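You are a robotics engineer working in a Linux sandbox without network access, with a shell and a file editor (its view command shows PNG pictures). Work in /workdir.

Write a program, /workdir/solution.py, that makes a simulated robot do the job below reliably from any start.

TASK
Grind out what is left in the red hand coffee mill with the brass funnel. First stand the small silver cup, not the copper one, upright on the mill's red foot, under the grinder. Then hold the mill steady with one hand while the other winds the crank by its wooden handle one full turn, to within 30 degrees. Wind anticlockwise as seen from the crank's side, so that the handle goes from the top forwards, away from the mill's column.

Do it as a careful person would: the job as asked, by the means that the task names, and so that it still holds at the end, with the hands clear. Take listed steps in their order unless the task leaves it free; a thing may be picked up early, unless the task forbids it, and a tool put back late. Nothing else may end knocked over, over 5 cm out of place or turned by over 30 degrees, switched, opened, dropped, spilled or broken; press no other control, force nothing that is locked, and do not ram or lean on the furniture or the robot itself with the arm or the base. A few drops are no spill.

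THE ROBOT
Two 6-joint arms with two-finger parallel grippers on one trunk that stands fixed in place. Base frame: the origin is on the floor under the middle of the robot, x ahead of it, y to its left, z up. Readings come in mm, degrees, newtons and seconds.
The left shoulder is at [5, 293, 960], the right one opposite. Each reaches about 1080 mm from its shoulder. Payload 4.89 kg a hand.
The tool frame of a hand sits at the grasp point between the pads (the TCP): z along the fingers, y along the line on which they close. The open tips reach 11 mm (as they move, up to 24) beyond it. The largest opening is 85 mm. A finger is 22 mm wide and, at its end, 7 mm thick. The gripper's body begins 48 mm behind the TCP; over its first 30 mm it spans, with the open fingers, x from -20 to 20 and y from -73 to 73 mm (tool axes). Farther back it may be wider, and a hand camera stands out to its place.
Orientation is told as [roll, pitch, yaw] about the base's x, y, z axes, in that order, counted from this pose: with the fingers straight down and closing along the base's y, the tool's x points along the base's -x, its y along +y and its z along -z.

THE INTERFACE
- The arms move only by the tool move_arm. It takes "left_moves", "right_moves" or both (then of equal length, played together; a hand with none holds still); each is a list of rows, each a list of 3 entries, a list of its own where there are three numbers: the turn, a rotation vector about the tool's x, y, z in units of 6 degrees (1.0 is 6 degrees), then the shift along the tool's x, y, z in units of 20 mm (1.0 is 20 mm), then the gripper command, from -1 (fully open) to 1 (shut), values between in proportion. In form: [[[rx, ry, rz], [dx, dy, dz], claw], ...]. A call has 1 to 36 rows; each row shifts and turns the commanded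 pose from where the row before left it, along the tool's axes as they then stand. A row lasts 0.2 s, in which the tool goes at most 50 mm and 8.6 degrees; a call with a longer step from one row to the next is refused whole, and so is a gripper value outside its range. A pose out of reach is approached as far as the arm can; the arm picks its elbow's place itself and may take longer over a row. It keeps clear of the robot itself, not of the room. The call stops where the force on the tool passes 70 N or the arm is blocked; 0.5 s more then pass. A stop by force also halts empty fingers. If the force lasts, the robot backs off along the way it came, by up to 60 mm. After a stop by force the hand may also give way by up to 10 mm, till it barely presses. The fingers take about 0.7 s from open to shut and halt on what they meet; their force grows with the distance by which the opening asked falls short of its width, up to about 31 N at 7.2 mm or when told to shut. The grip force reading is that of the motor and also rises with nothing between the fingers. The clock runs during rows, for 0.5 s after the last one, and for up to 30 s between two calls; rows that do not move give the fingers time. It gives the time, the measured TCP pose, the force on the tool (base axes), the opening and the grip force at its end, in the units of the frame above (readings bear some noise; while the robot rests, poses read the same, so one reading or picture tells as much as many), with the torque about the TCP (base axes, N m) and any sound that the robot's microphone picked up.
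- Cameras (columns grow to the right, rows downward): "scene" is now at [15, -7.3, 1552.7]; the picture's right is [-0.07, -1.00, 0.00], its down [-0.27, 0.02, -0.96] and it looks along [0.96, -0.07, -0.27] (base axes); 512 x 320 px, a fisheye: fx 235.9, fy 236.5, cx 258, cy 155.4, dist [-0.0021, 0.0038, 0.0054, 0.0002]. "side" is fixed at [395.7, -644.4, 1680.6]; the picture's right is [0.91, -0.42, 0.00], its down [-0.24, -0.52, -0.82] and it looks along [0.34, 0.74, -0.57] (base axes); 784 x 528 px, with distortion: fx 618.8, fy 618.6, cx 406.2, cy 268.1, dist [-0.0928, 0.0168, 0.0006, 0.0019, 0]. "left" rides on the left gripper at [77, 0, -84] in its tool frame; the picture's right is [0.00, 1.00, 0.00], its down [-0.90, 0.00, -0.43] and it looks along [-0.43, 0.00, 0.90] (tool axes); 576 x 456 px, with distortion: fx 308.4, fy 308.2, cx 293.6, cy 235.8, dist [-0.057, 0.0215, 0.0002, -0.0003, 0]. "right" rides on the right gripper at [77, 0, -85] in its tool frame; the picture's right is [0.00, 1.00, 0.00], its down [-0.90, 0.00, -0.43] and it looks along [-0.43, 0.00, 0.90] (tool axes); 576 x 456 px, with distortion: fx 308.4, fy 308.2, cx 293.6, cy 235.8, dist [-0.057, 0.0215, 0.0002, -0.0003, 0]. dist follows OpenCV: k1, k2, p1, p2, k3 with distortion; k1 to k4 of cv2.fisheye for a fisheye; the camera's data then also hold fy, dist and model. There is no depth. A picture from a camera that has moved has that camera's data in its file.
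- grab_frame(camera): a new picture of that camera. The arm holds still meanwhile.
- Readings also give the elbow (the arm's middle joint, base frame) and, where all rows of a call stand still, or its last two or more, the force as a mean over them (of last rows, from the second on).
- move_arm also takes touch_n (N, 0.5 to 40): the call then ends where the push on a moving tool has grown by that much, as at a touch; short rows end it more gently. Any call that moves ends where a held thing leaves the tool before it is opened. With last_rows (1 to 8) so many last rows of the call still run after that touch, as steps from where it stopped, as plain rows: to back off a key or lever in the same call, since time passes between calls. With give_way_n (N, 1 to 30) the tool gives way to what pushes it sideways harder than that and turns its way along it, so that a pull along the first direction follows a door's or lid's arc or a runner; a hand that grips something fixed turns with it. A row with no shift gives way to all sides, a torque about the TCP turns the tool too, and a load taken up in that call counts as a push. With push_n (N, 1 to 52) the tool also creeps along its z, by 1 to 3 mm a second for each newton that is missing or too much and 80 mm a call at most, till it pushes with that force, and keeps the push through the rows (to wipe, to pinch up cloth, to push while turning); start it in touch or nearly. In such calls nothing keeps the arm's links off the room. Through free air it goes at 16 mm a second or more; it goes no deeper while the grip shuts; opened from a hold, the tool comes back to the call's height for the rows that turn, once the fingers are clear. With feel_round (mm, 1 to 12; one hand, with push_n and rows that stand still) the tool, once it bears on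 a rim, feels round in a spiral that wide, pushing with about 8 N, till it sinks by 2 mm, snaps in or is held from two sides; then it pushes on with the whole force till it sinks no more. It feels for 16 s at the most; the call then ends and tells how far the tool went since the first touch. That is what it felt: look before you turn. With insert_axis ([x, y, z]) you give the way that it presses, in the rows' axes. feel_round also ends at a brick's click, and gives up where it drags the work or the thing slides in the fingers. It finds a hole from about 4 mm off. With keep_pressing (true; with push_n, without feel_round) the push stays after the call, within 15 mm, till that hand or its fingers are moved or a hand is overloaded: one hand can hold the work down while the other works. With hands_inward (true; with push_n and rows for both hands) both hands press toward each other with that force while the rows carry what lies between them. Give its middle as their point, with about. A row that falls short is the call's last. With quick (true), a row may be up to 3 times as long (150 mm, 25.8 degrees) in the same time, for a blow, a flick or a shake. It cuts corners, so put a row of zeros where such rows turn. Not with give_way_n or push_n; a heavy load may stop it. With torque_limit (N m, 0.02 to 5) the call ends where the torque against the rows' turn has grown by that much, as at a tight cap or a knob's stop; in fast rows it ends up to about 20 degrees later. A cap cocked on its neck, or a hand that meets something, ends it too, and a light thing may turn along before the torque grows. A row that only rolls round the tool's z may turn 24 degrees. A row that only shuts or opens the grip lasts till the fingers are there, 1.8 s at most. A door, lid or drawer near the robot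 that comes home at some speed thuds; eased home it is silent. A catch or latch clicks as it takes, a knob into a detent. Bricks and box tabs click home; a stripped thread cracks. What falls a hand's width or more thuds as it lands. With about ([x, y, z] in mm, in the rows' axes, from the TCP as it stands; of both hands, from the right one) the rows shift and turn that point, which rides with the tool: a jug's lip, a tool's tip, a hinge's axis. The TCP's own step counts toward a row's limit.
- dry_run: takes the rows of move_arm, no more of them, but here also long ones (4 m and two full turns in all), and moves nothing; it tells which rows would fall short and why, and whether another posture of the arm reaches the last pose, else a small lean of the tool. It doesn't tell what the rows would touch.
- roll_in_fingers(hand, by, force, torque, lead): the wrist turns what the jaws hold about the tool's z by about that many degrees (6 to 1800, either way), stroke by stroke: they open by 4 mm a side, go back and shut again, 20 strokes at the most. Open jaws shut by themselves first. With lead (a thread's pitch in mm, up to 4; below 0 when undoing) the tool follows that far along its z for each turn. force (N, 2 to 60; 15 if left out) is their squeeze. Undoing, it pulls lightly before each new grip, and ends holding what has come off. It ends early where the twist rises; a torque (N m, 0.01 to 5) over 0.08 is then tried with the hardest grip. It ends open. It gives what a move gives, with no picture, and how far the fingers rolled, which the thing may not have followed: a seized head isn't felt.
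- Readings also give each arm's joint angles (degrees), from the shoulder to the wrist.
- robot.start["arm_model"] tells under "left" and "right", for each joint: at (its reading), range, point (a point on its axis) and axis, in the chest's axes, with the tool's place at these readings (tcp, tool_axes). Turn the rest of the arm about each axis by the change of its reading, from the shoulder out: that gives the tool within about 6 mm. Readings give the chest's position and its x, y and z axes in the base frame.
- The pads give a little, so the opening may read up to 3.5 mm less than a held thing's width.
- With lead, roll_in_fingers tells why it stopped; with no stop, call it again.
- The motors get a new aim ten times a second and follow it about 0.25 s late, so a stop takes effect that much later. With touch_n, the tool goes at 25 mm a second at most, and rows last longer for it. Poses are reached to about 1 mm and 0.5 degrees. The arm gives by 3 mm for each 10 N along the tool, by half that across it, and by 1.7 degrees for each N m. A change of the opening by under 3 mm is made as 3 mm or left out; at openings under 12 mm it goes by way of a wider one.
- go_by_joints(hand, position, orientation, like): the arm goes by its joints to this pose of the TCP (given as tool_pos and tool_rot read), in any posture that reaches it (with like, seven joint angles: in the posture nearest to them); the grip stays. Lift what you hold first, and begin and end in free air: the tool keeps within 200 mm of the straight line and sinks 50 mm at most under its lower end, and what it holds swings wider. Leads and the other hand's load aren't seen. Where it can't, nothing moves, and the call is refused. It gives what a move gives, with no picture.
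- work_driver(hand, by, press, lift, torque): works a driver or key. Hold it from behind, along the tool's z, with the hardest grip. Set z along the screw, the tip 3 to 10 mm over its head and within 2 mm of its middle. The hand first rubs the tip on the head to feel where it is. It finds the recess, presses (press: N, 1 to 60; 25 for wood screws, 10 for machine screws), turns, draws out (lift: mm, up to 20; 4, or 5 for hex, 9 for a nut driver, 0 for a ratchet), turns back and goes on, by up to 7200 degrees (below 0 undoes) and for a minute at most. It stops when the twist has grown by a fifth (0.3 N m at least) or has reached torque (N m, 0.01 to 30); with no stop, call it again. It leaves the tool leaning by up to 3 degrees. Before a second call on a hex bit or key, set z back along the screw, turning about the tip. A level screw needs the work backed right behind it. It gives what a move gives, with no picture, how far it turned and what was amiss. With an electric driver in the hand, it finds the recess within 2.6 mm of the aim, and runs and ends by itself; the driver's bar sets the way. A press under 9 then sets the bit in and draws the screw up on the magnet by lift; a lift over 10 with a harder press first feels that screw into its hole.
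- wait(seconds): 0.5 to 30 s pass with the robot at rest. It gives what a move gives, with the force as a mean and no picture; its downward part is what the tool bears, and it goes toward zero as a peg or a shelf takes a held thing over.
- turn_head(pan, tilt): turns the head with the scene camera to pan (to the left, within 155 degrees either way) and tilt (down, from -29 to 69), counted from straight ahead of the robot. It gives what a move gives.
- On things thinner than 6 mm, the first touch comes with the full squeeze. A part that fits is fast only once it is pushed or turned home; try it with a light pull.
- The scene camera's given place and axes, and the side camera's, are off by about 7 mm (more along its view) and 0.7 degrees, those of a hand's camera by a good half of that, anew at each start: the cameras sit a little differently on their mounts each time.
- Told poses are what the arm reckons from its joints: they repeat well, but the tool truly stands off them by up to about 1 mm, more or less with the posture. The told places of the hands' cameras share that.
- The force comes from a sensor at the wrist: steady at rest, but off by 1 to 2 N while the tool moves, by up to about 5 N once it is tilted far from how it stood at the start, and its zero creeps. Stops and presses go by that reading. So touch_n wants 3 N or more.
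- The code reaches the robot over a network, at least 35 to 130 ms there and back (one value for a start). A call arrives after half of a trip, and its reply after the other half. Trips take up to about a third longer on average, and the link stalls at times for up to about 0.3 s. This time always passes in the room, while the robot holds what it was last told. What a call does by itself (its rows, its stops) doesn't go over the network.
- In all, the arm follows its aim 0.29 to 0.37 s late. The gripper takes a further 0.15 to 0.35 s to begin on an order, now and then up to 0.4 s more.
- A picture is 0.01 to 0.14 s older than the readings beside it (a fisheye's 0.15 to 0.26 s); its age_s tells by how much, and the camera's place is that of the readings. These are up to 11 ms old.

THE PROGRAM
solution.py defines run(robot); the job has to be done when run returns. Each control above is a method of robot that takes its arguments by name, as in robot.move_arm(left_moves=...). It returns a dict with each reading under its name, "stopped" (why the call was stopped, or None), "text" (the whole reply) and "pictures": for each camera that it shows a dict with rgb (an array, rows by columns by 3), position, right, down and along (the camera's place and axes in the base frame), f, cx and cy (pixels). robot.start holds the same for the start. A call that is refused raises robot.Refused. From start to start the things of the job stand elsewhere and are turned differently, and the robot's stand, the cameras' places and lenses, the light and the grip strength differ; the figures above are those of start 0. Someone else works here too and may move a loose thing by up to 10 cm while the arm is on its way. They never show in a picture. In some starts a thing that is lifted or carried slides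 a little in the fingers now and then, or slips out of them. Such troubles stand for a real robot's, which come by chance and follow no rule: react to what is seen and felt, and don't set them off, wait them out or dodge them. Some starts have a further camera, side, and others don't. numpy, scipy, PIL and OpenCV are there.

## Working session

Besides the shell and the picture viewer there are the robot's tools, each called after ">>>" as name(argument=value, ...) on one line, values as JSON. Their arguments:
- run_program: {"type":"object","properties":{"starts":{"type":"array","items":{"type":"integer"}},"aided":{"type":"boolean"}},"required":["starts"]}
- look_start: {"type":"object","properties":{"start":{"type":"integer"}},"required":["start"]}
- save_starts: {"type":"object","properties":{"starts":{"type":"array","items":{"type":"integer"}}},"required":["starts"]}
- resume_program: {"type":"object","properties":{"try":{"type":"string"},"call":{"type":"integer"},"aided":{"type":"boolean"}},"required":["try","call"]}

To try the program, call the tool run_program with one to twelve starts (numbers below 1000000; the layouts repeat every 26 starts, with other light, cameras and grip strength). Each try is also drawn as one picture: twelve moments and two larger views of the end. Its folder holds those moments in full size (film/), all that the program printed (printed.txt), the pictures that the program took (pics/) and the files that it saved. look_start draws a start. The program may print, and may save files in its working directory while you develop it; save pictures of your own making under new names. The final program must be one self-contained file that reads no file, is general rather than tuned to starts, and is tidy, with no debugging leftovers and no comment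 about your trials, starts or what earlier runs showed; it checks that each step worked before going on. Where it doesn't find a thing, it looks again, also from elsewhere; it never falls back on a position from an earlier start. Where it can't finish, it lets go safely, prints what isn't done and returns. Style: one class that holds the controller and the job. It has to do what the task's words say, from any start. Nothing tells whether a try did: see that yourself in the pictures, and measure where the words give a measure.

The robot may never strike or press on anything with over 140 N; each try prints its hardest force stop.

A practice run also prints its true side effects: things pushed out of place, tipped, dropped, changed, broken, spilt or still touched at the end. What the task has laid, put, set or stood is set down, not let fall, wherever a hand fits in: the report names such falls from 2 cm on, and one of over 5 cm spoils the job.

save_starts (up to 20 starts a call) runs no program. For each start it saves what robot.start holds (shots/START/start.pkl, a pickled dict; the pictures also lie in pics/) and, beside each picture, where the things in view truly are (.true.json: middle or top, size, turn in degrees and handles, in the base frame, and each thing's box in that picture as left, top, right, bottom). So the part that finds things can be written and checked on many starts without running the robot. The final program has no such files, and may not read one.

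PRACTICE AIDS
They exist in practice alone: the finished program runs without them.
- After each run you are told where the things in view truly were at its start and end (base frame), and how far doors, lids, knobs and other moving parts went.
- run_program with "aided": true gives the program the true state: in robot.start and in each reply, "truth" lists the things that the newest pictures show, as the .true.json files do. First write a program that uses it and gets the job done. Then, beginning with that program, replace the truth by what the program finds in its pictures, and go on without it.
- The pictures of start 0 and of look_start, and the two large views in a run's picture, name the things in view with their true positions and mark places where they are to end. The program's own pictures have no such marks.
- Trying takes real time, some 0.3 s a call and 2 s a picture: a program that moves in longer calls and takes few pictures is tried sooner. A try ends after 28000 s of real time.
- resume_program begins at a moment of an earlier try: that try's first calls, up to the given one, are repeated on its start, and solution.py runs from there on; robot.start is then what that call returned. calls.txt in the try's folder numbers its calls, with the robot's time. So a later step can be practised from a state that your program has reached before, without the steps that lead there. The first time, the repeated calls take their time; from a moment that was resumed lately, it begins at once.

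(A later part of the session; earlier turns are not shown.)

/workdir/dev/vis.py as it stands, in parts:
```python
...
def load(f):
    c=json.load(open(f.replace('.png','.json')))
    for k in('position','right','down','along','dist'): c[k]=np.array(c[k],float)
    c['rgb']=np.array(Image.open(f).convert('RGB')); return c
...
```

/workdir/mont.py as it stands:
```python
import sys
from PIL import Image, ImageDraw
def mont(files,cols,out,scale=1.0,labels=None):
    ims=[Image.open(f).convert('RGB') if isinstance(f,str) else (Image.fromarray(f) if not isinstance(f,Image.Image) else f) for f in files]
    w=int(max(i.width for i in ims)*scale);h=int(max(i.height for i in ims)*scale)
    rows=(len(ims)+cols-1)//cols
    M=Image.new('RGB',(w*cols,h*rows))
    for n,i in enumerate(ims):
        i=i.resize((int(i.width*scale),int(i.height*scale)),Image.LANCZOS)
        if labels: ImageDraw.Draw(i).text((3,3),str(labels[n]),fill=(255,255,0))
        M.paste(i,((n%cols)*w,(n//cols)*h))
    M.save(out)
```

>>> run_program(starts=[14,15,16,17,18,19,20,21,22,23,24,25])

```text
start 14: the program ran to its end; ended at 48 s after 24 calls; force stops 0; side effects: none; picture: runs/010_start14/film.png
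truly, at the start (base frame, mm): grounds cup middle [926.0, 95.0, 945.0], turned 81.0 degrees; coffee mill foot top [836.0, -61.0, 929.0], turned -102.0 degrees; coffee mill middle [843.0, -63.0, 1053.0], turned -102.0 degrees; coffee mill crank middle [815.0, -158.0, 1129.0], turned to -0.0 degrees (shut 0.0, open 360.0)
truly, at the end (base frame, mm): grounds cup middle [926.0, 95.0, 945.0], turned 81.0 degrees; coffee mill foot top [836.0, -61.0, 929.0], turned -102.0 degrees; coffee mill middle [843.0, -63.0, 1053.0], turned -102.0 degrees; coffee mill crank middle [815.0, -158.0, 1129.0], turned to -0.0 degrees (shut 0.0, open 360.0); brewer lid middle [994.0, 550.0, 1195.0], turned to -0.0 degrees (shut 0.0, open 95.0); copper bean cup middle [820.0, 482.0, 950.0], turned 180.0 degrees; brew button middle [1130.0, 505.0, 1219.0], slid to -0.0 (shut 0.0, open 2.0)
truly, parts that move: coffee mill crank turns from 0 (shut) to 360 (open) degrees: -0 at the start, -0 to -0 on the way, -0 at the end; fizz button slides from 0 (shut) to 2 (open) mm: -0 at the start, -0 to -0 on the way, -0 at the end; soda maker head slides from 0 (shut) to 41 (open) mm: 0.7 at the start, 0.7 to 0.7 on the way, 0.7 at the end; ice maker lid turns from 0 (shut) to 92 (open) degrees: -0 at the start, -0 to -0 on the way, -0 at the end; brewer lid turns from 0 (shut) to 95 (open) degrees: -0 at the start, -0 to -0 on the way, -0 at the end; brew button slides from 0 (shut) to 2 (open) mm: -0 at the start, -0 to -0 on the way, -0 at the end
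right -400 110 [-16.  17.  44.  82.  72. -39.] 9.8 [-0.4  1.8  1. ] 0.02
right -200 110 [-7.  9. 63. 99. 69. 55.] 14.2 [0.2 0.4 1. ] 0.03
right -50 110 [ 28.  28.  36.  90. 111. -54.] 21.2 [-0.  -0.3  0.4] 0.04
left 150 110 [17. 34. 20. 78. 93.  7.] 31.6 [0.6 1.6 1.1] 0.02
left 0 220 [ 34.  30.  26.  83. 108.  31.] 34.3 [ 1.8 -0.1 -0.5] 0.01
left 200 110 [  2.  10.  62. 103.  75.  66.] 38.5 [ 0.9  0.6 -0.5] 0.03
left 400 110 [ -1.   0.  75. 110.  85. -95.] 43.6 [ 0.1  0.2 -0.1] 0.02
left 600 110 [-28.  16.  44.  75.  64. -59.] 47.7 [-0.1  0.3 -0.8] 0.03

start 15: the program ran to its end; ended at 43 s after 24 calls; force stops 0; side effects: none; picture: runs/010_start15/film.png
truly, at the start (base frame, mm): grounds cup middle [762.0, 603.0, 945.0], turned 31.0 degrees; coffee mill foot top [770.0, 349.0, 929.0], turned -118.0 degrees; coffee mill middle [777.0, 345.0, 1053.0], turned -118.0 degrees; coffee mill crank middle [723.0, 261.0, 1129.0], turned to -0.0 degrees (shut 0.0, open 360.0)
truly, at the end (base frame, mm): grounds cup middle [762.0, 603.0, 945.0], turned 31.0 degrees; coffee mill foot top [770.0, 349.0, 929.0], turned -118.0 degrees; coffee mill middle [777.0, 345.0, 1053.0], turned -118.0 degrees; coffee mill crank middle [723.0, 261.0, 1129.0], turned to -0.0 degrees (shut 0.0, open 360.0)
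truly, parts that move: coffee mill crank turns from 0 (shut) to 360 (open) degrees: -0 at the start, -0 to -0 on the way, -0 at the end; ice maker lid turns from 0 (shut) to 92 (open) degrees: -0 at the start, -0 to -0 on the way, -0 at the end; fizz button slides from 0 (shut) to 2 (open) mm: -0 at the start, -0 to -0 on the way, -0 at the end; ice maker power button slides from 0 (shut) to 2 (open) mm: -0 at the start, -0 to -0 on the way, -0 at the end; soda maker head slides from 0 (shut) to 41 (open) mm: 0.7 at the start, 0.7 to 0.7 on the way, 0.7 at the end
right -400 110 [26. 15. 48. 90. 91.  2.] 11.8 [-0.1  0.1  0.9] 0.03
right -200 110 [ 36.  19.  51. 104.  93.  95.] 16.1 [ 0.   0.4 -0.3] 0.02
left -50 110 [-16. -13.  85. 100.  73.  62.] 25.6 [0.4 0.9 0.7] 0.02
left 150 110 [-26.  -1.  65.  84.  75. -35.] 30.2 [-0.2 -0.3  0.7] 0.03
left 0 110 [-8. -1. 66. 89. 86. -8.] 33.6 [-0.1 -0.2 -0. ] 0.03
left 200 110 [-46.  -0.  68.  76.  57.  14.] 38.4 [0.1 0.5 0.1] 0.04
left 400 110 [ -55.   -6.   76.   88.   59. -148.] 43.4 [-0.4 -0.2  0.3] 0.02
no left 600

start 16: the program ran to its end; ended at 48 s after 23 calls; force stops 0; side effects: none; picture: runs/010_start16/film.png
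truly, at the start (base frame, mm): grounds cup middle [816.0, 245.0, 945.0], turned -135.0 degrees; coffee mill foot top [886.0, -139.0, 929.0], turned -129.0 degrees; coffee mill middle [892.0, -144.0, 1053.0], turned -129.0 degrees; coffee mill crank middle [823.0, -216.0, 1129.0], turned to -0.0 degrees (shut 0.0, open 360.0)
truly, at the end (base frame, mm): grounds cup middle [816.0, 245.0, 945.0], turned -135.0 degrees; coffee mill foot top [886.0, -139.0, 929.0], turned -129.0 degrees; coffee mill middle [892.0, -144.0, 1053.0], turned -129.0 degrees; coffee mill crank middle [823.0, -216.0, 1129.0], turned to -0.0 degrees (shut 0.0, open 360.0); brewer lid middle [994.0, 550.0, 1195.0], turned to -0.0 degrees (shut 0.0, open 95.0); brew button middle [1130.0, 505.0, 1219.0], slid to -0.0 (shut 0.0, open 2.0)
truly, parts that move: coffee mill crank turns from 0 (shut) to 360 (open) degrees: -0 at the start, -0 to -0 on the way, -0 at the end; fizz button slides from 0 (shut) to 2 (open) mm: -0 at the start, -0 to -0 on the way, -0 at the end; soda maker head slides from 0 (shut) to 41 (open) mm: 0.7 at the start, 0.7 to 0.7 on the way, 0.7 at the end; ice maker lid turns from 0 (shut) to 92 (open) degrees: -0 at the start, -0 to -0 on the way, -0 at the end; ice maker power button slides from 0 (shut) to 2 (open) mm: -0 at the start, -0 to -0 on the way, -0 at the end; brewer lid turns from 0 (shut) to 95 (open) degrees: -0 at the start, -0 to -0 on the way, -0 at the end; brew button slides from 0 (shut) to 2 (open) mm: -0 at the start, -0 to -0 on the way, -0 at the end
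right -400 110 [-23.  22.  37.  77.  70. -45.] 10.3 [-0.5 -2.1  0.1] 0.02
right -200 110 [-15.  11.  60.  96.  66.  48.] 14.5 [-0.1  0.5 -0.7] 0.02
right -50 110 [ 21.  23.  45.  96. 108. -60.] 21.6 [ 0.6 -0.3  0.4] 0.04
right 150 220 [ 32.  31.  25.  82. 110.  35.] 25.1 [-1.1 -0.6 -0. ] 0.02
right 0 160 [16. 23. 37. 87. 97. 14.] 27.4 [ 0.1 -0.1  0.4] 0.02
left 200 110 [ 10.  18.  53. 103.  79.  72.] 36.7 [0.3 0.5 1. ] 0.02
left 400 110 [  8.   7.  67. 110.  90. -88.] 41.8 [0.5 0.2 0.3] 0.02
left 600 110 [-20.  18.  42.  79.  66. -51.] 47.6 [-0.2  1.   1.3] 0.03

start 17: the program ran to its end; ended at 46 s after 24 calls; force stops 0; side effects: none; picture: runs/010_start17/film.png
truly, at the start (base frame, mm): grounds cup middle [780.0, 295.0, 945.0], turned 2.0 degrees; coffee mill foot top [797.0, 9.0, 929.0], turned -177.0 degrees; coffee mill middle [797.0, 1.0, 1053.0], turned -177.0 degrees; coffee mill crank middle [698.0, 4.0, 1129.0], turned to -0.0 degrees (shut 0.0, open 360.0)
truly, at the end (base frame, mm): grounds cup middle [780.0, 295.0, 945.0], turned 2.0 degrees; coffee mill foot top [797.0, 9.0, 929.0], turned -177.0 degrees; coffee mill middle [797.0, 1.0, 1053.0], turned -177.0 degrees; coffee mill crank middle [698.0, 4.0, 1129.0], turned to -0.0 degrees (shut 0.0, open 360.0); brewer lid middle [944.0, 550.0, 1195.0], turned to -0.0 degrees (shut 0.0, open 95.0); brewer power button middle [1080.0, 595.0, 1219.0], slid to -0.0 (shut 0.0, open 2.0); brew button middle [1080.0, 505.0, 1219.0], slid to -0.0 (shut 0.0, open 2.0); cup size dial middle [1135.0, 550.0, 1224.0], turned to 0.0 degrees (shut 0.0, open 60.0); microwave time dial middle [619.0, 852.0, 1072.0], turned to -0.0 degrees (shut 0.0, open 330.0)
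truly, parts that move: coffee mill crank turns from 0 (shut) to 360 (open) degrees: -0 at the start, -0 to -0 on the way, -0 at the end; soda maker head slides from 0 (shut) to 41 (open) mm: 0.7 at the start, 0.7 to 0.7 on the way, 0.7 at the end; ice maker lid turns from 0 (shut) to 92 (open) degrees: -0 at the start, -0 to -0 on the way, -0 at the end; fizz button slides from 0 (shut) to 2 (open) mm: -0 at the start, -0 to -0 on the way, -0 at the end; brewer lid turns from 0 (shut) to 95 (open) degrees: -0 at the start, -0 to -0 on the way, -0 at the end; brew button slides from 0 (shut) to 2 (open) mm: -0 at the start, -0 to -0 on the way, -0 at the end; brewer power button slides from 0 (shut) to 2 (open) mm: -0 at the start, -0 to -0 on the way, -0 at the end; cup size dial turns from 0 (shut) to 60 (open) degrees: 0 at the start, 0 to 0 on the way, 0 at the end
right -400 110 [ -7.  17.  45.  86.  76. -28.] 10.0 [ 0.4  0.6 -0.6] 0.02
right -200 110 [  2.  12.  60. 103.  75.  66.] 14.1 [-0.2 -0.2 -0.2] 0.02
right -50 160 [ 37.  36.  24.  85. 118. -43.] 19.3 [ 0.3  0.  -0.8] 0.04
left 150 110 [ 9. 28. 29. 82. 89. -2.] 29.8 [1.  0.8 0.1] 0.02
left 0 160 [ 23.  32.  24.  81. 100.  20.] 32.3 [ 0.3  0.6 -0.2] 0.01
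left 200 110 [-7. 11. 60. 99. 69. 55.] 36.4 [-0.   0.4  1.1] 0.03
left 400 110 [ -11.    2.   73.  108.   78. -106.] 41.4 [-0.7  0.1 -0.8] 0.02
left 600 110 [-34.  30.  23.  63.  62. -67.] 45.8 [ 0.3 -0.3  0.3] 0.03

start 18: the program ran to its end; ended at 47 s after 23 calls; force stops 0; side effects: none; picture: runs/010_start18/film.png
truly, at the start (base frame, mm): grounds cup middle [904.0, 47.0, 945.0], turned -25.0 degrees; coffee mill foot top [847.0, -146.0, 929.0], turned -146.0 degrees; coffee mill middle [851.0, -153.0, 1053.0], turned -146.0 degrees; coffee mill crank middle [765.0, -202.0, 1129.0], turned to -0.0 degrees (shut 0.0, open 360.0)
truly, at the end (base frame, mm): grounds cup middle [904.0, 47.0, 945.0], turned -25.0 degrees; coffee mill foot top [847.0, -146.0, 929.0], turned -146.0 degrees; coffee mill middle [851.0, -153.0, 1053.0], turned -146.0 degrees; coffee mill crank middle [765.0, -202.0, 1129.0], turned to -0.0 degrees (shut 0.0, open 360.0); brewer lid middle [994.0, 550.0, 1195.0], turned to -0.0 degrees (shut 0.0, open 95.0); brew button middle [1130.0, 505.0, 1219.0], slid to -0.0 (shut 0.0, open 2.0); copper bean cup middle [820.0, 383.0, 950.0], turned 180.0 degrees
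truly, parts that move: coffee mill crank turns from 0 (shut) to 360 (open) degrees: -0 at the start, -0 to -0 on the way, -0 at the end; fizz button slides from 0 (shut) to 2 (open) mm: -0 at the start, -0 to -0 on the way, -0 at the end; soda maker head slides from 0 (shut) to 41 (open) mm: 0.7 at the start, 0.7 to 0.7 on the way, 0.7 at the end; ice maker lid turns from 0 (shut) to 92 (open) degrees: -0 at the start, -0 to -0 on the way, -0 at the end; ice maker power button slides from 0 (shut) to 2 (open) mm: -0 at the start, -0 to -0 on the way, -0 at the end; brewer lid turns from 0 (shut) to 95 (open) degrees: -0 at the start, -0 to -0 on the way, -0 at the end; brew button slides from 0 (shut) to 2 (open) mm: -0 at the start, -0 to -0 on the way, -0 at the end
right -400 110 [-26.  22.  37.  77.  70. -46.] 10.6 [ 0.8 -0.4  0.4] 0.02
right -200 110 [-18.  11.  60.  95.  66.  47.] 14.8 [-0.3  0.3 -0.4] 0.02
right -50 110 [ 18.  21.  47.  97. 108. -61.] 22.0 [-0.4  0.8  0.7] 0.04
right 150 220 [ 29.  28.  29.  84. 109.  34.] 25.4 [-0.3 -0.3  0.7] 0.02
right 0 160 [13. 22. 39. 88. 97. 13.] 27.7 [-0.1 -0.5 -0.1] 0.01
left 200 110 [ 12.  23.  46. 101.  79.  73.] 37.3 [-0.3  0.5 -2. ] 0.02
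left 400 110 [ 11.  12.  62. 109.  91. -88.] 42.3 [0.1 0.3 0.2] 0.02
left 600 110 [-16.  23.  36.  78.  67. -49.] 46.6 [ 0.6  0.2 -0.1] 0.03

start 19: the program ran to its end; ended at 49 s after 24 calls; force stops 0; side effects: none; picture: runs/010_start19/film.png
truly, at the start (base frame, mm): grounds cup middle [795.0, -50.0, 945.0], turned 170.0 degrees; coffee mill foot top [954.0, -51.0, 929.0], turned 179.0 degrees; coffee mill middle [954.0, -59.0, 1053.0], turned 179.0 degrees; coffee mill crank middle [855.0, -50.0, 1129.0], turned to -0.0 degrees (shut 0.0, open 360.0)
truly, at the end (base frame, mm): grounds cup middle [795.0, -50.0, 945.0], turned 170.0 degrees; coffee mill foot top [954.0, -51.0, 929.0], turned 179.0 degrees; coffee mill middle [954.0, -59.0, 1053.0], turned 179.0 degrees; coffee mill crank middle [855.0, -50.0, 1129.0], turned to -0.0 degrees (shut 0.0, open 360.0); brewer lid middle [894.0, 600.0, 1195.0], turned to -0.0 degrees (shut 0.0, open 95.0); brew button middle [1030.0, 555.0, 1219.0], slid to -0.0 (shut 0.0, open 2.0); copper bean cup middle [720.0, 407.0, 950.0], turned 180.0 degrees
truly, parts that move: coffee mill crank turns from 0 (shut) to 360 (open) degrees: -0 at the start, -0 to -0 on the way, -0 at the end; fizz button slides from 0 (shut) to 2 (open) mm: -0 at the start, -0 to -0 on the way, -0 at the end; soda maker head slides from 0 (shut) to 41 (open) mm: 0.7 at the start, 0.7 to 0.7 on the way, 0.7 at the end; ice maker lid turns from 0 (shut) to 92 (open) degrees: -0 at the start, -0 to -0 on the way, -0 at the end; ice maker power button slides from 0 (shut) to 2 (open) mm: -0 at the start, -0 to -0 on the way, -0 at the end; brewer lid turns from 0 (shut) to 95 (open) degrees: -0 at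 the start, -0 to -0 on the way, -0 at the end; brew button slides from 0 (shut) to 2 (open) mm: -0 at the start, -0 to -0 on the way, -0 at the end
right -400 110 [-21.   4.  59.  83.  71. -43.] 9.4 [-0.  -0.1 -0.4] 0.02
right -200 110 [-11.  -2.  75.  99.  68.  53.] 13.8 [0.2 0.1 0.1] 0.02
right -50 110 [ 30.  16.  53.  94. 112. -51.] 20.7 [ 0.4 -0.2 -0.8] 0.05
right 150 220 [ 42.  27.  31.  80. 114.  45.] 24.3 [ 0.8 -0.3  0.1] 0.02
left 0 160 [ 36.  33.  20.  76. 106.  33.] 35.4 [ 0.2  0.1 -1.4] 0.02
left 200 110 [  5.   1.  72. 104.  76.  67.] 39.9 [-0.6 -0.   0.6] 0.03
left 400 110 [  2.  -8.  83. 110.  86. -94.] 45.1 [-0.4 -0.  -0.9] 0.02
left 600 110 [-30.   5.  57.  76.  63. -62.] 49.3 [ 0.1 -0.4  0. ] 0.04

start 20: the program ran to its end; ended at 46 s after 25 calls; force stops 0; side effects: none; picture: runs/010_start20/film.png
truly, at the start (base frame, mm): grounds cup middle [715.0, 279.0, 945.0], turned -53.0 degrees; coffee mill foot top [880.0, -13.0, 929.0], turned -119.0 degrees; coffee mill middle [887.0, -17.0, 1053.0], turned -119.0 degrees; coffee mill crank middle [832.0, -100.0, 1129.0], turned to -0.0 degrees (shut 0.0, open 360.0)
truly, at the end (base frame, mm): grounds cup middle [715.0, 279.0, 945.0], turned -53.0 degrees; coffee mill foot top [880.0, -13.0, 929.0], turned -119.0 degrees; coffee mill middle [887.0, -17.0, 1053.0], turned -119.0 degrees; coffee mill crank middle [832.0, -100.0, 1129.0], turned to -0.0 degrees (shut 0.0, open 360.0); brewer lid middle [894.0, 600.0, 1195.0], turned to -0.0 degrees (shut 0.0, open 95.0); brew button middle [1030.0, 555.0, 1219.0], slid to -0.0 (shut 0.0, open 2.0); brewer power button middle [1030.0, 645.0, 1219.0], slid to -0.0 (shut 0.0, open 2.0); copper bean cup middle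 [720.0, 457.0, 950.0], turned 180.0 degrees
truly, parts that move: coffee mill crank turns from 0 (shut) to 360 (open) degrees: -0 at the start, -0 to -0 on the way, -0 at the end; fizz button slides from 0 (shut) to 2 (open) mm: -0 at the start, -0 to -0 on the way, -0 at the end; soda maker head slides from 0 (shut) to 41 (open) mm: 0.7 at the start, 0.7 to 0.7 on the way, 0.7 at the end; ice maker lid turns from 0 (shut) to 92 (open) degrees: -0 at the start, -0 to -0 on the way, -0 at the end; ice maker power button slides from 0 (shut) to 2 (open) mm: -0 at the start, -0 to -0 on the way, -0 at the end; brewer lid turns from 0 (shut) to 95 (open) degrees: -0 at the start, -0 to -0 on the way, -0 at the end; brew button slides from 0 (shut) to 2 (open) mm: -0 at the start, -0 to -0 on the way, -0 at the end; brewer power button slides from 0 (shut) to 2 (open) mm: -0 at the start, -0 to -0 on the way, -0 at the end
right -400 110 [-15.   3.  62.  86.  73. -36.] 8.8 [ 0.1 -0.2  0.8] 0.02
right -200 110 [ -5.  -2.  76. 102.  72.  60.] 12.9 [-0.3  0.   0.9] 0.03
right -50 110 [ 34.  22.  44.  89. 115. -45.] 19.7 [-0.9 -0.4  0.4] 0.04
left 150 110 [16. 17. 45. 87. 92.  4.] 29.7 [-1.2 -0.2 -0.7] 0.02
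left 0 160 [ 32.  24.  35.  84. 104.  28.] 31.9 [ 0.3  0.5 -0.3] 0.02
left 200 110 [ -2.   0.  73. 102.  72.  61.] 36.8 [ 0.1 -0.9  0.7] 0.03
left 400 110 [  -6.   -9.   83.  108.   81. -101.] 41.8 [0.3 0.4 0. ] 0.02
left 600 110 [-34.  10.  51.  72.  62. -68.] 45.8 [-0.3 -0.3  0.1] 0.03

start 21: the program ran to its end; ended at 47 s after 23 calls; force stops 0; side effects: none; picture: runs/010_start21/film.png
truly, at the start (base frame, mm): grounds cup middle [871.0, 248.0, 945.0], turned -21.0 degrees; coffee mill foot top [801.0, -132.0, 929.0], turned -144.0 degrees; coffee mill middle [805.0, -138.0, 1053.0], turned -144.0 degrees; coffee mill crank middle [720.0, -190.0, 1129.0], turned to -0.0 degrees (shut 0.0, open 360.0)
truly, at the end (base frame, mm): grounds cup middle [871.0, 248.0, 945.0], turned -21.0 degrees; coffee mill foot top [801.0, -132.0, 929.0], turned -144.0 degrees; coffee mill middle [805.0, -138.0, 1053.0], turned -144.0 degrees; coffee mill crank middle [720.0, -190.0, 1129.0], turned to -0.0 degrees (shut 0.0, open 360.0); brewer lid middle [944.0, 550.0, 1195.0], turned to -0.0 degrees (shut 0.0, open 95.0); brew button middle [1080.0, 505.0, 1219.0], slid to -0.0 (shut 0.0, open 2.0)
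truly, parts that move: coffee mill crank turns from 0 (shut) to 360 (open) degrees: -0 at the start, -0 to -0 on the way, -0 at the end; fizz button slides from 0 (shut) to 2 (open) mm: -0 at the start, -0 to -0 on the way, -0 at the end; soda maker head slides from 0 (shut) to 41 (open) mm: 0.7 at the start, 0.7 to 0.7 on the way, 0.7 at the end; ice maker lid turns from 0 (shut) to 92 (open) degrees: -0 at the start, -0 to -0 on the way, -0 at the end; ice maker power button slides from 0 (shut) to 2 (open) mm: -0 at the start, -0 to -0 on the way, -0 at the end; brewer lid turns from 0 (shut) to 95 (open) degrees: -0 at the start, -0 to -0 on the way, -0 at the end; brew button slides from 0 (shut) to 2 (open) mm: -0 at the start, -0 to -0 on the way, -0 at the end
right -400 110 [-26.  15.  46.  79.  69. -48.] 9.5 [0.3 0.7 0.1] 0.02
right -200 110 [-18.   5.  66.  95.  65.  45.] 13.8 [-0.   0.5  0. ] 0.03
right -50 110 [ 20.  16.  55.  98. 108. -60.] 20.9 [-0.2 -0.2  0.3] 0.03
right 150 160 [ 29.  35.  17.  75. 107.  34.] 24.5 [-0.1  0.2 -0.3] 0.02
right 0 110 [14. 26. 32. 81. 96. 13.] 27.2 [-0.7 -0.7  0.7] 0.01
left 200 110 [ 12.  14.  58. 104.  80.  74.] 36.4 [ 0.9  0.1 -0.9] 0.02
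left 400 110 [ 11.   4.  71. 110.  92. -86.] 41.5 [-0.   0.3 -0.2] 0.02
left 600 110 [-19.  12.  51.  81.  66. -50.] 46.9 [-0.4 -0.4  0.4] 0.03

start 22: the program ran to its end; ended at 49 s after 25 calls; force stops 0; side effects: none; picture: runs/010_start22/film.png
truly, at the start (base frame, mm): grounds cup middle [673.0, 337.0, 945.0], turned -130.0 degrees; coffee mill foot top [752.0, -122.0, 929.0], turned -171.0 degrees; coffee mill middle [753.0, -130.0, 1053.0], turned -171.0 degrees; coffee mill crank middle [654.0, -138.0, 1129.0], turned to -0.0 degrees (shut 0.0, open 360.0)
truly, at the end (base frame, mm): grounds cup middle [673.0, 337.0, 945.0], turned -130.0 degrees; coffee mill foot top [752.0, -122.0, 929.0], turned -171.0 degrees; coffee mill middle [753.0, -130.0, 1053.0], turned -171.0 degrees; coffee mill crank middle [654.0, -138.0, 1129.0], turned to -0.0 degrees (shut 0.0, open 360.0); brewer lid middle [844.0, 550.0, 1195.0], turned to -0.0 degrees (shut 0.0, open 95.0); brew button middle [980.0, 505.0, 1219.0], slid to -0.0 (shut 0.0, open 2.0); brewer power button middle [980.0, 595.0, 1219.0], slid to -0.0 (shut 0.0, open 2.0)
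truly, parts that move: coffee mill crank turns from 0 (shut) to 360 (open) degrees: -0 at the start, -0 to -0 on the way, -0 at the end; fizz button slides from 0 (shut) to 2 (open) mm: -0 at the start, -0 to -0 on the way, -0 at the end; soda maker head slides from 0 (shut) to 41 (open) mm: 0.7 at the start, 0.7 to 0.7 on the way, 0.7 at the end; ice maker lid turns from 0 (shut) to 92 (open) degrees: -0 at the start, -0 to -0 on the way, -0 at the end; ice maker power button slides from 0 (shut) to 2 (open) mm: -0 at the start, -0 to -0 on the way, -0 at the end; brewer lid turns from 0 (shut) to 95 (open) degrees: -0 at the start, -0 to -0 on the way, -0 at the end; brew button slides from 0 (shut) to 2 (open) mm: -0 at the start, -0 to -0 on the way, -0 at the end; brewer power button slides from 0 (shut) to 2 (open) mm: -0 at the start, -0 to -0 on the way, -0 at the end
right -400 110 [-31.  -2.  65.  79.  68. -52.] 9.4 [0.1 0.8 0.4] 0.02
right -200 110 [-22. -11.  81.  93.  64.  43.] 13.8 [ 0.9  0.2 -0.1] 0.03
right -50 110 [ 26.   4.  68.  98. 111. -53.] 21.1 [0.  0.1 0.5] 0.04
right 150 110 [ 32.  29.  26.  73. 107.  40.] 26.0 [0.5 0.3 0.2] 0.03
right 0 110 [19. 11. 53. 87. 98. 18.] 29.9 [-0.9  0.6  0.1] 0.04
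left 200 110 [ 13.  -0.  74. 106.  80.  74.] 38.3 [-0.5 -0.3 -0.3] 0.02
left 400 110 [ 11. -10.  84. 110.  91. -87.] 43.5 [ 1.  -0.2 -0.9] 0.02
left 600 110 [-25.  -2.  65.  78.  64. -58.] 49.2 [-0.2  0.7 -0.1] 0.03

start 23: the program ran to its end; ended at 47 s after 24 calls; force stops 0; side effects: none; picture: runs/010_start23/film.png
truly, at the start (base frame, mm): grounds cup middle [707.0, 364.0, 945.0], turned -159.0 degrees; coffee mill foot top [792.0, -12.0, 929.0], turned 136.0 degrees; coffee mill middle [787.0, -17.0, 1053.0], turned 136.0 degrees; coffee mill crank middle [721.0, 58.0, 1129.0], turned to -0.0 degrees (shut 0.0, open 360.0)
truly, at the end (base frame, mm): grounds cup middle [707.0, 364.0, 945.0], turned -159.0 degrees; coffee mill foot top [792.0, -12.0, 929.0], turned 136.0 degrees; coffee mill middle [787.0, -17.0, 1053.0], turned 136.0 degrees; coffee mill crank middle [721.0, 58.0, 1129.0], turned to -0.0 degrees (shut 0.0, open 360.0); brewer lid middle [894.0, 600.0, 1195.0], turned to -0.0 degrees (shut 0.0, open 95.0); brew button middle [1030.0, 555.0, 1219.0], slid to -0.0 (shut 0.0, open 2.0); brewer power button middle [1030.0, 645.0, 1219.0], slid to -0.0 (shut 0.0, open 2.0); copper bean cup middle [750.0, 500.0, 950.0], turned 180.0 degrees
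truly, parts that move: coffee mill crank turns from 0 (shut) to 360 (open) degrees: -0 at the start, -0 to -0 on the way, -0 at the end; fizz button slides from 0 (shut) to 2 (open) mm: -0 at the start, -0 to -0 on the way, -0 at the end; soda maker head slides from 0 (shut) to 41 (open) mm: 0.7 at the start, 0.7 to 0.7 on the way, 0.7 at the end; ice maker lid turns from 0 (shut) to 92 (open) degrees: -0 at the start, -0 to -0 on the way, -0 at the end; ice maker power button slides from 0 (shut) to 2 (open) mm: -0 at the start, -0 to -0 on the way, -0 at the end; brewer lid turns from 0 (shut) to 95 (open) degrees: -0 at the start, -0 to -0 on the way, -0 at the end; brew button slides from 0 (shut) to 2 (open) mm: -0 at the start, -0 to -0 on the way, -0 at the end; brewer power button slides from 0 (shut) to 2 (open) mm: -0 at the start, -0 to -0 on the way, -0 at the end
right -400 110 [-18.   4.  60.  84.  72. -40.] 9.0 [0.3 0.6 1. ] 0.02
right -200 110 [ -8.  -2.  75. 100.  70.  56.] 13.1 [ 0.2 -0.1  0.2] 0.03
right -50 110 [ 32.  19.  50.  93. 113. -49.] 19.6 [ 0.2 -0.8 -0.2] 0.05
right 150 220 [ 43.  31.  23.  76. 114.  46.] 23.0 [ 0.6  0.7 -0.2] 0.02
left 0 160 [ 34.  29.  27.  80. 105.  31.] 33.8 [-0.2 -0.4 -0.6] 0.02
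left 200 110 [  2.   0.  73. 104.  75.  65.] 37.8 [ 0.4 -0.4  0.4] 0.03
left 400 110 [ -2.  -9.  83. 109.  84. -97.] 42.8 [-0.1  0.8 -0.2] 0.02
left 600 110 [-32.   6.  55.  74.  63. -64.] 46.6 [ 0.6  0.4 -0.3] 0.03

start 24: the program ran to its end; ended at 46 s after 23 calls; force stops 0; side effects: none; picture: runs/010_start24/film.png
truly, at the start (base frame, mm): grounds cup middle [750.0, 98.0, 945.0], turned 101.0 degrees; coffee mill foot top [902.0, -91.0, 929.0], turned -140.0 degrees; coffee mill middle [907.0, -97.0, 1053.0], turned -140.0 degrees; coffee mill crank middle [826.0, -156.0, 1129.0], turned to -0.0 degrees (shut 0.0, open 360.0)
truly, at the end (base frame, mm): grounds cup middle [750.0, 98.0, 945.0], turned 101.0 degrees; coffee mill foot top [902.0, -91.0, 929.0], turned -140.0 degrees; coffee mill middle [907.0, -97.0, 1053.0], turned -140.0 degrees; coffee mill crank middle [826.0, -156.0, 1129.0], turned to -0.0 degrees (shut 0.0, open 360.0); brewer lid middle [944.0, 550.0, 1195.0], turned to -0.0 degrees (shut 0.0, open 95.0); brew button middle [1080.0, 505.0, 1219.0], slid to -0.0 (shut 0.0, open 2.0); brewer power button middle [1080.0, 595.0, 1219.0], slid to -0.0 (shut 0.0, open 2.0); copper bean cup middle [770.0, 364.0, 950.0], turned 180.0 degrees
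truly, parts that move: coffee mill crank turns from 0 (shut) to 360 (open) degrees: -0 at the start, -0 to -0 on the way, -0 at the end; fizz button slides from 0 (shut) to 2 (open) mm: -0 at the start, -0 to -0 on the way, -0 at the end; soda maker head slides from 0 (shut) to 41 (open) mm: 0.7 at the start, 0.7 to 0.7 on the way, 0.7 at the end; ice maker lid turns from 0 (shut) to 92 (open) degrees: -0 at the start, -0 to -0 on the way, -0 at the end; ice maker power button slides from 0 (shut) to 2 (open) mm: -0 at the start, -0 to -0 on the way, -0 at the end; brewer lid turns from 0 (shut) to 95 (open) degrees: -0 at the start, -0 to -0 on the way, -0 at the end; brew button slides from 0 (shut) to 2 (open) mm: -0 at the start, -0 to -0 on the way, -0 at the end; brewer power button slides from 0 (shut) to 2 (open) mm: -0 at the start, -0 to -0 on the way, -0 at the end
right -400 110 [-23.  12.  50.  81.  70. -44.] 9.8 [ 0.9  0.3 -0.5] 0.02
right -200 110 [-14.   4.  69.  97.  67.  50.] 13.8 [-0.2  0.5  0.1] 0.03
right -50 110 [ 25.  18.  51.  96. 110. -55.] 20.6 [-0.  -0.  -0.3] 0.04
right 150 220 [ 36.  27.  30.  82. 112.  40.] 23.9 [ 0.8  0.2 -0.1] 0.02
right 0 110 [18. 29. 27. 79. 97. 17.] 26.4 [ 0.  -0.   0.2] 0.02
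left 200 110 [  8.  10.  63. 104.  78.  70.] 35.5 [ 0.7  0.2 -0.3] 0.02
left 400 110 [  6.   0.  75. 110.  88. -91.] 40.4 [-0.4 -0.  -0.7] 0.02
left 600 110 [-24.  12.  50.  78.  65. -55.] 46.0 [ 0.3  0.2 -1.1] 0.03

start 25: the program ran to its end; ended at 48 s after 26 calls; force stops 0; side effects: none; picture: runs/010_start25/film.png
truly, at the start (base frame, mm): grounds cup middle [752.0, 178.0, 945.0], turned -72.0 degrees; coffee mill foot top [782.0, -208.0, 929.0], turned 118.0 degrees; coffee mill middle [775.0, -212.0, 1053.0], turned 118.0 degrees; coffee mill crank middle [735.0, -121.0, 1129.0], turned to -0.0 degrees (shut 0.0, open 360.0)
truly, at the end (base frame, mm): grounds cup middle [752.0, 178.0, 945.0], turned -72.0 degrees; coffee mill foot top [782.0, -208.0, 929.0], turned 118.0 degrees; coffee mill middle [775.0, -212.0, 1053.0], turned 118.0 degrees; coffee mill crank middle [735.0, -121.0, 1129.0], turned to -0.0 degrees (shut 0.0, open 360.0); brewer lid middle [844.0, 450.0, 1195.0], turned to -0.0 degrees (shut 0.0, open 95.0); brew button middle [980.0, 405.0, 1219.0], slid to -0.0 (shut 0.0, open 2.0); copper bean cup middle [670.0, 311.0, 950.0], turned 180.0 degrees; brewer power button middle [980.0, 495.0, 1219.0], slid to -0.0 (shut 0.0, open 2.0)
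truly, parts that move: coffee mill crank turns from 0 (shut) to 360 (open) degrees: -0 at the start, -0 to -0 on the way, -0 at the end; fizz button slides from 0 (shut) to 2 (open) mm: -0 at the start, -0 to -0 on the way, -0 at the end; soda maker head slides from 0 (shut) to 41 (open) mm: 0.7 at the start, 0.7 to 0.7 on the way, 0.7 at the end; ice maker lid turns from 0 (shut) to 92 (open) degrees: -0 at the start, -0 to -0 on the way, -0 at the end; ice maker power button slides from 0 (shut) to 2 (open) mm: -0 at the start, -0 to -0 on the way, -0 at the end; brewer lid turns from 0 (shut) to 95 (open) degrees: -0 at the start, -0 to -0 on the way, -0 at the end; brew button slides from 0 (shut) to 2 (open) mm: -0 at the start, -0 to -0 on the way, -0 at the end; brewer power button slides from 0 (shut) to 2 (open) mm: -0 at the start, -0 to -0 on the way, -0 at the end
right -400 110 [-39.   1.  61.  75.  66. -61.] 9.8 [-0.3  0.1  1.7] 0.02
right -200 110 [-31. -10.  79.  87.  61.  32.] 14.1 [-0.1  0.   1.4] 0.03
right -50 110 [ 19.  -3.  76. 101. 108. -61.] 21.2 [-1.  -0.2  0.6] 0.04
right 150 110 [ 26.  17.  44.  81. 104.  34.] 25.6 [-0.1 -0.3  0.3] 0.02
right 0 110 [11.  4. 60. 89. 95. 10.] 28.8 [-0.5 -0.6  0.6] 0.02
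left 200 110 [ 22.   4.  70. 107.  85.  82.] 37.5 [-0.9  0.3  1. ] 0.03
left 400 110 [ 22.  -5.  80. 109.  97. -78.] 42.6 [ 0.5  0.  -0.4] 0.02
left 600 110 [-16.  -4.  68.  83.  67. -48.] 47.9 [0.7 0.5 0.5] 0.03
```

```bash
cd /workdir; mkdir -p data; for s in $(seq 0 25); do cp runs/0{08,09,10}_start$s/survey.pkl data/s$s.pkl 2>/dev/null; done; ls data | wc -l; python - <<'E'
import pickle,numpy as np
from mont import mont
d=pickle.load(open('data/s1.pkl','rb'))
ims=[]
for v in d['views']:
    im=v['rgb'].copy(); im[v['seen']<128,2]=160; ims.append(im)
mont(ims,3,'v/a.png')
E
```

```text
0Traceback (most recent call last):
  File "<stdin>", line 3, in <module>
FileNotFoundError: [Errno 2] No such file or directory: 'data/s1.pkl'
```

View /workdir/v/a.png

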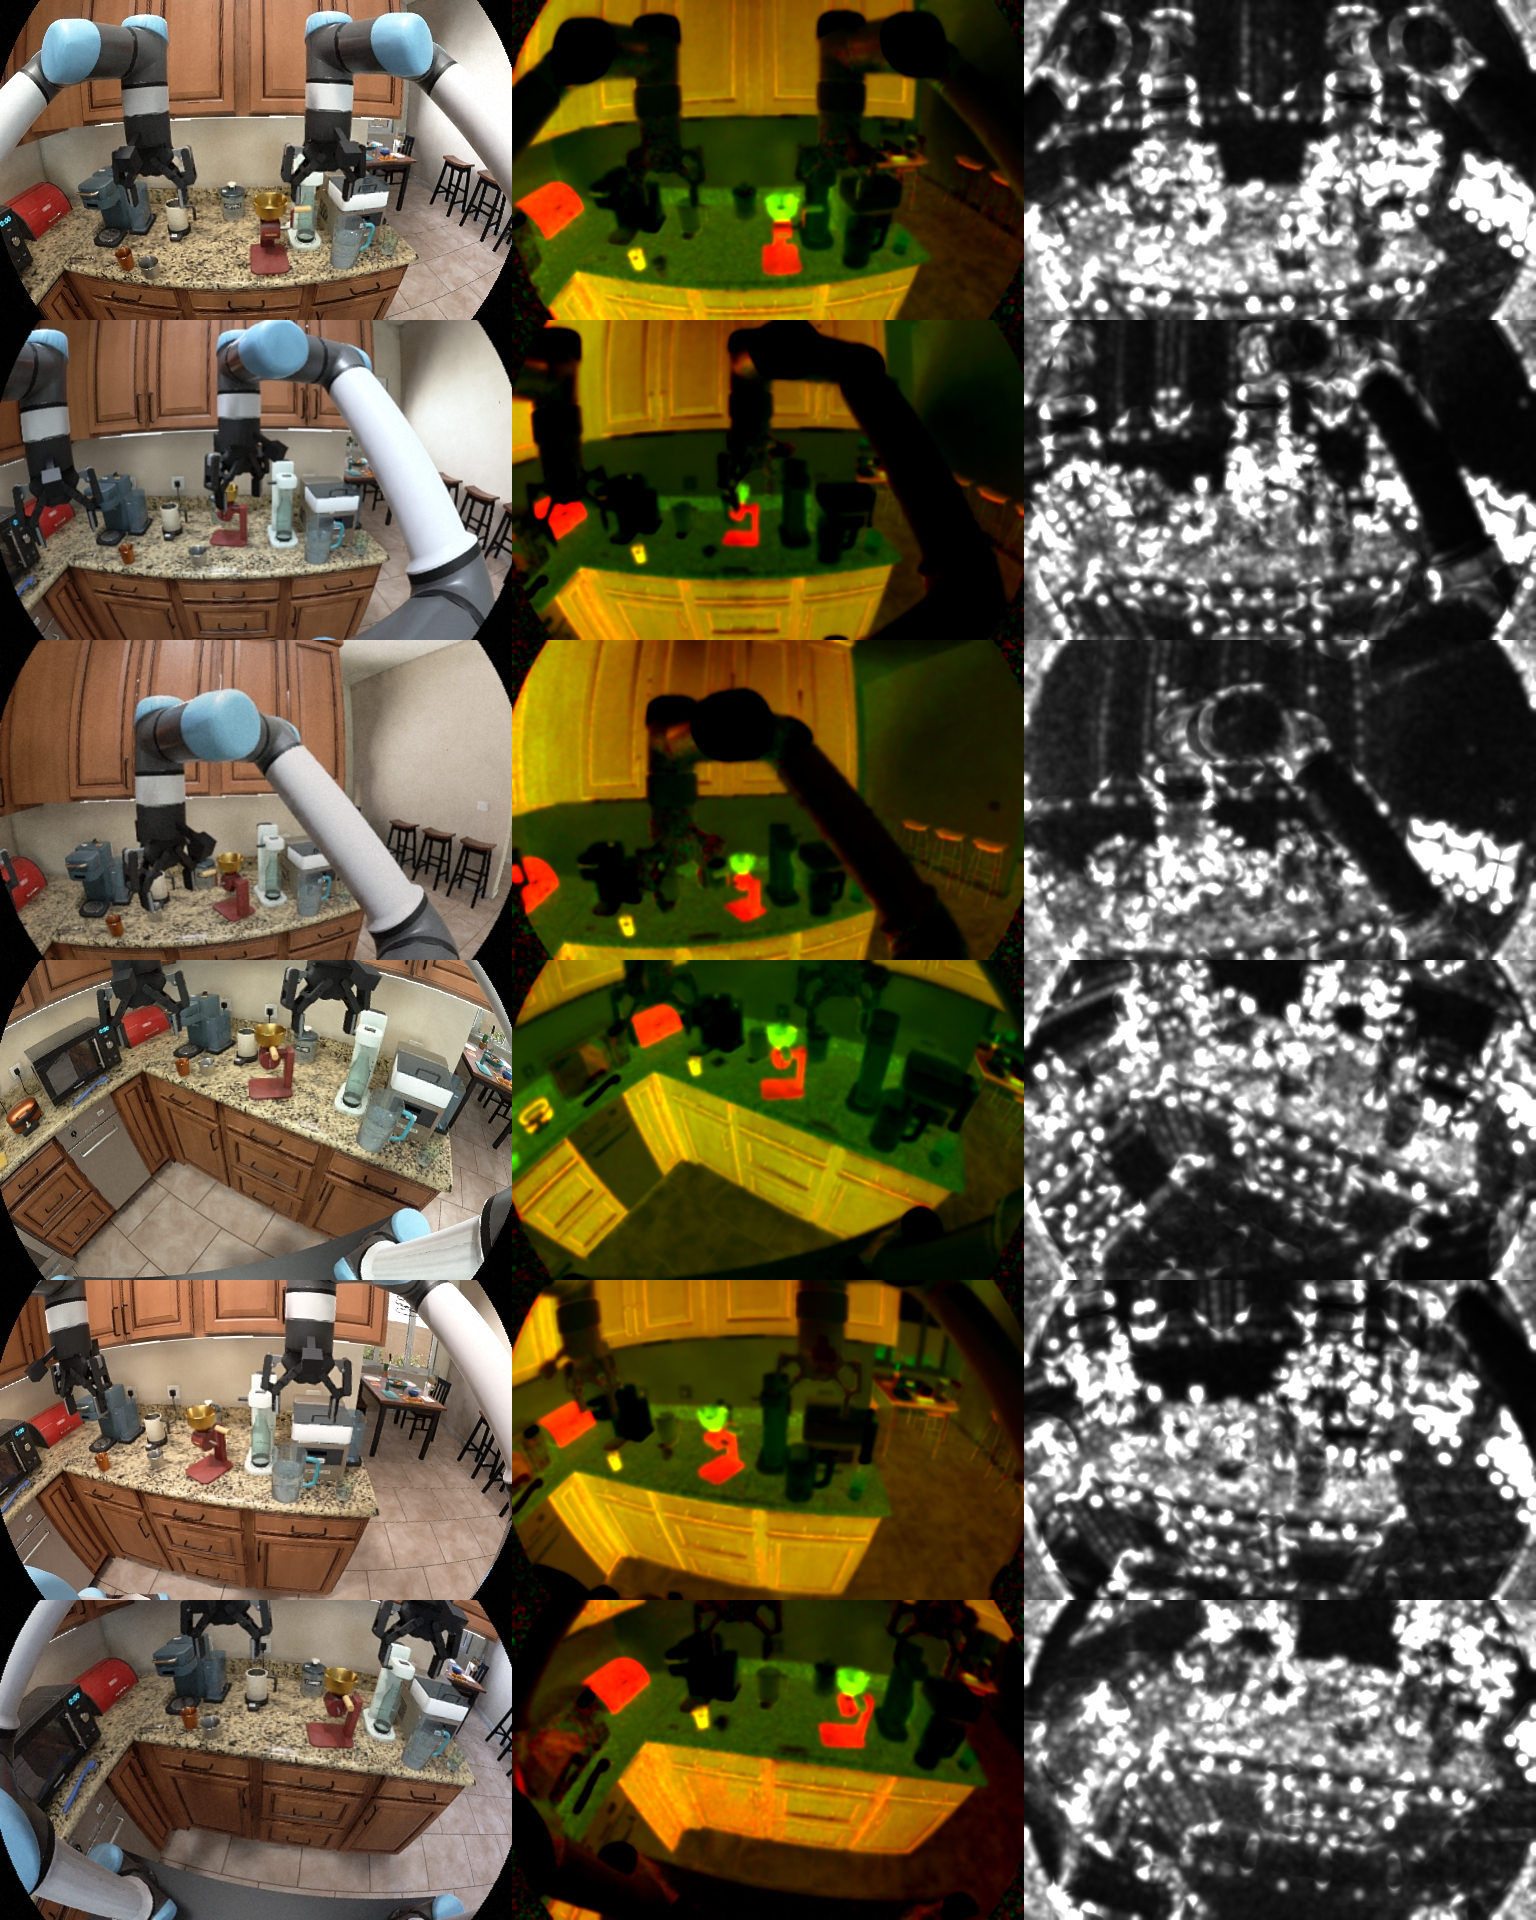

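```bash
cd /workdir; find runs/009_start1 -type f | grep -v film/ | xargs ls -la | cut -c25- | head -40; cat runs/009_start1/pics/010_right.json 2>/dev/null| head -c 600
```

```text
     498 Jan  1  1970 runs/009_start1/calls.txt
 1694017 Jan  1  1970 runs/009_start1/film.png
     269 Jan  1  1970 runs/009_start1/pics/000_left.json
  419063 Jan  1  1970 runs/009_start1/pics/000_left.png
     273 Jan  1  1970 runs/009_start1/pics/000_right.json
  425811 Jan  1  1970 runs/009_start1/pics/000_right.png
     268 Jan  1  1970 runs/009_start1/pics/000_scene.json
  264218 Jan  1  1970 runs/009_start1/pics/000_scene.png
     274 Jan  1  1970 runs/009_start1/pics/000_side.json
  674067 Jan  1  1970 runs/009_start1/pics/000_side.png
     272 Jan  1  1970 runs/009_start1/pics/001_scene.json
  264268 Jan  1  1970 runs/009_start1/pics/001_scene.png
     272 Jan  1  1970 runs/009_start1/pics/006_right.json
  445135 Jan  1  1970 runs/009_start1/pics/006_right.png
     275 Jan  1  1970 runs/009_start1/pics/010_right.json
  443630 Jan  1  1970 runs/009_start1/pics/010_right.png
     272 Jan  1  1970 runs/009_start1/pics/014_right.json
  443578 Jan  1  1970 runs/009_start1/pics/014_right.png
     274 Jan  1  1970 runs/009_start1/pics/019_left.json
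  441864 Jan  1  1970 runs/009_start1/pics/019_left.png
     272 Jan  1  1970 runs/009_start1/pics/023_left.json
  436299 Jan  1  1970 runs/009_start1/pics/023_left.png
     275 Jan  1  1970 runs/009_start1/pics/027_left.json
  446758 Jan  1  1970 runs/009_start1/pics/027_left.png
     276 Jan  1  1970 runs/009_start1/pics/029_left.json
  447469 Jan  1  1970 runs/009_start1/pics/029_left.png
     273 Jan  1  1970 runs/009_start1/pics/033_left.json
  440942 Jan  1  1970 runs/009_start1/pics/033_left.png
     575 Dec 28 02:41 runs/009_start1/printed.txt
   27490 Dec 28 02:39 runs/009_start1/solution.py
 9066937 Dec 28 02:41 runs/009_start1/survey.pkl
{"position": [516.5, -218.9, 1415.6], "right": [0.7175, 0.4218, 0.5542], "down": [0.2531, -0.8993, 0.3568], "along": [0.6489, -0.1157, -0.752], "f": 308.4, "cx": 293.6, "cy": 235.8, "fy": 308.2, "dist": [-0.057, 0.0215, 0.0002, -0.0003, 0], "model": "radial", "age_s": 0.093}
```

```bash
cd /workdir; for s in $(seq 0 25); do mv $(ls runs/*_start$s/survey.pkl) data/s$s.pkl; done; ls data | wc -l; df -h . | tail -1; python - <<'E'
import pickle,numpy as np
from mont import mont
d=pickle.load(open('data/s1.pkl','rb'))
ims=[]
for v in d['views']:
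    im=v['rgb'].copy(); im[v['seen']<128,2]=160; ims.append(im)
mont(ims,3,'v/a.png')
E
```

```text
26
/dev/vda        252G  2.1G   80G   3% /
```

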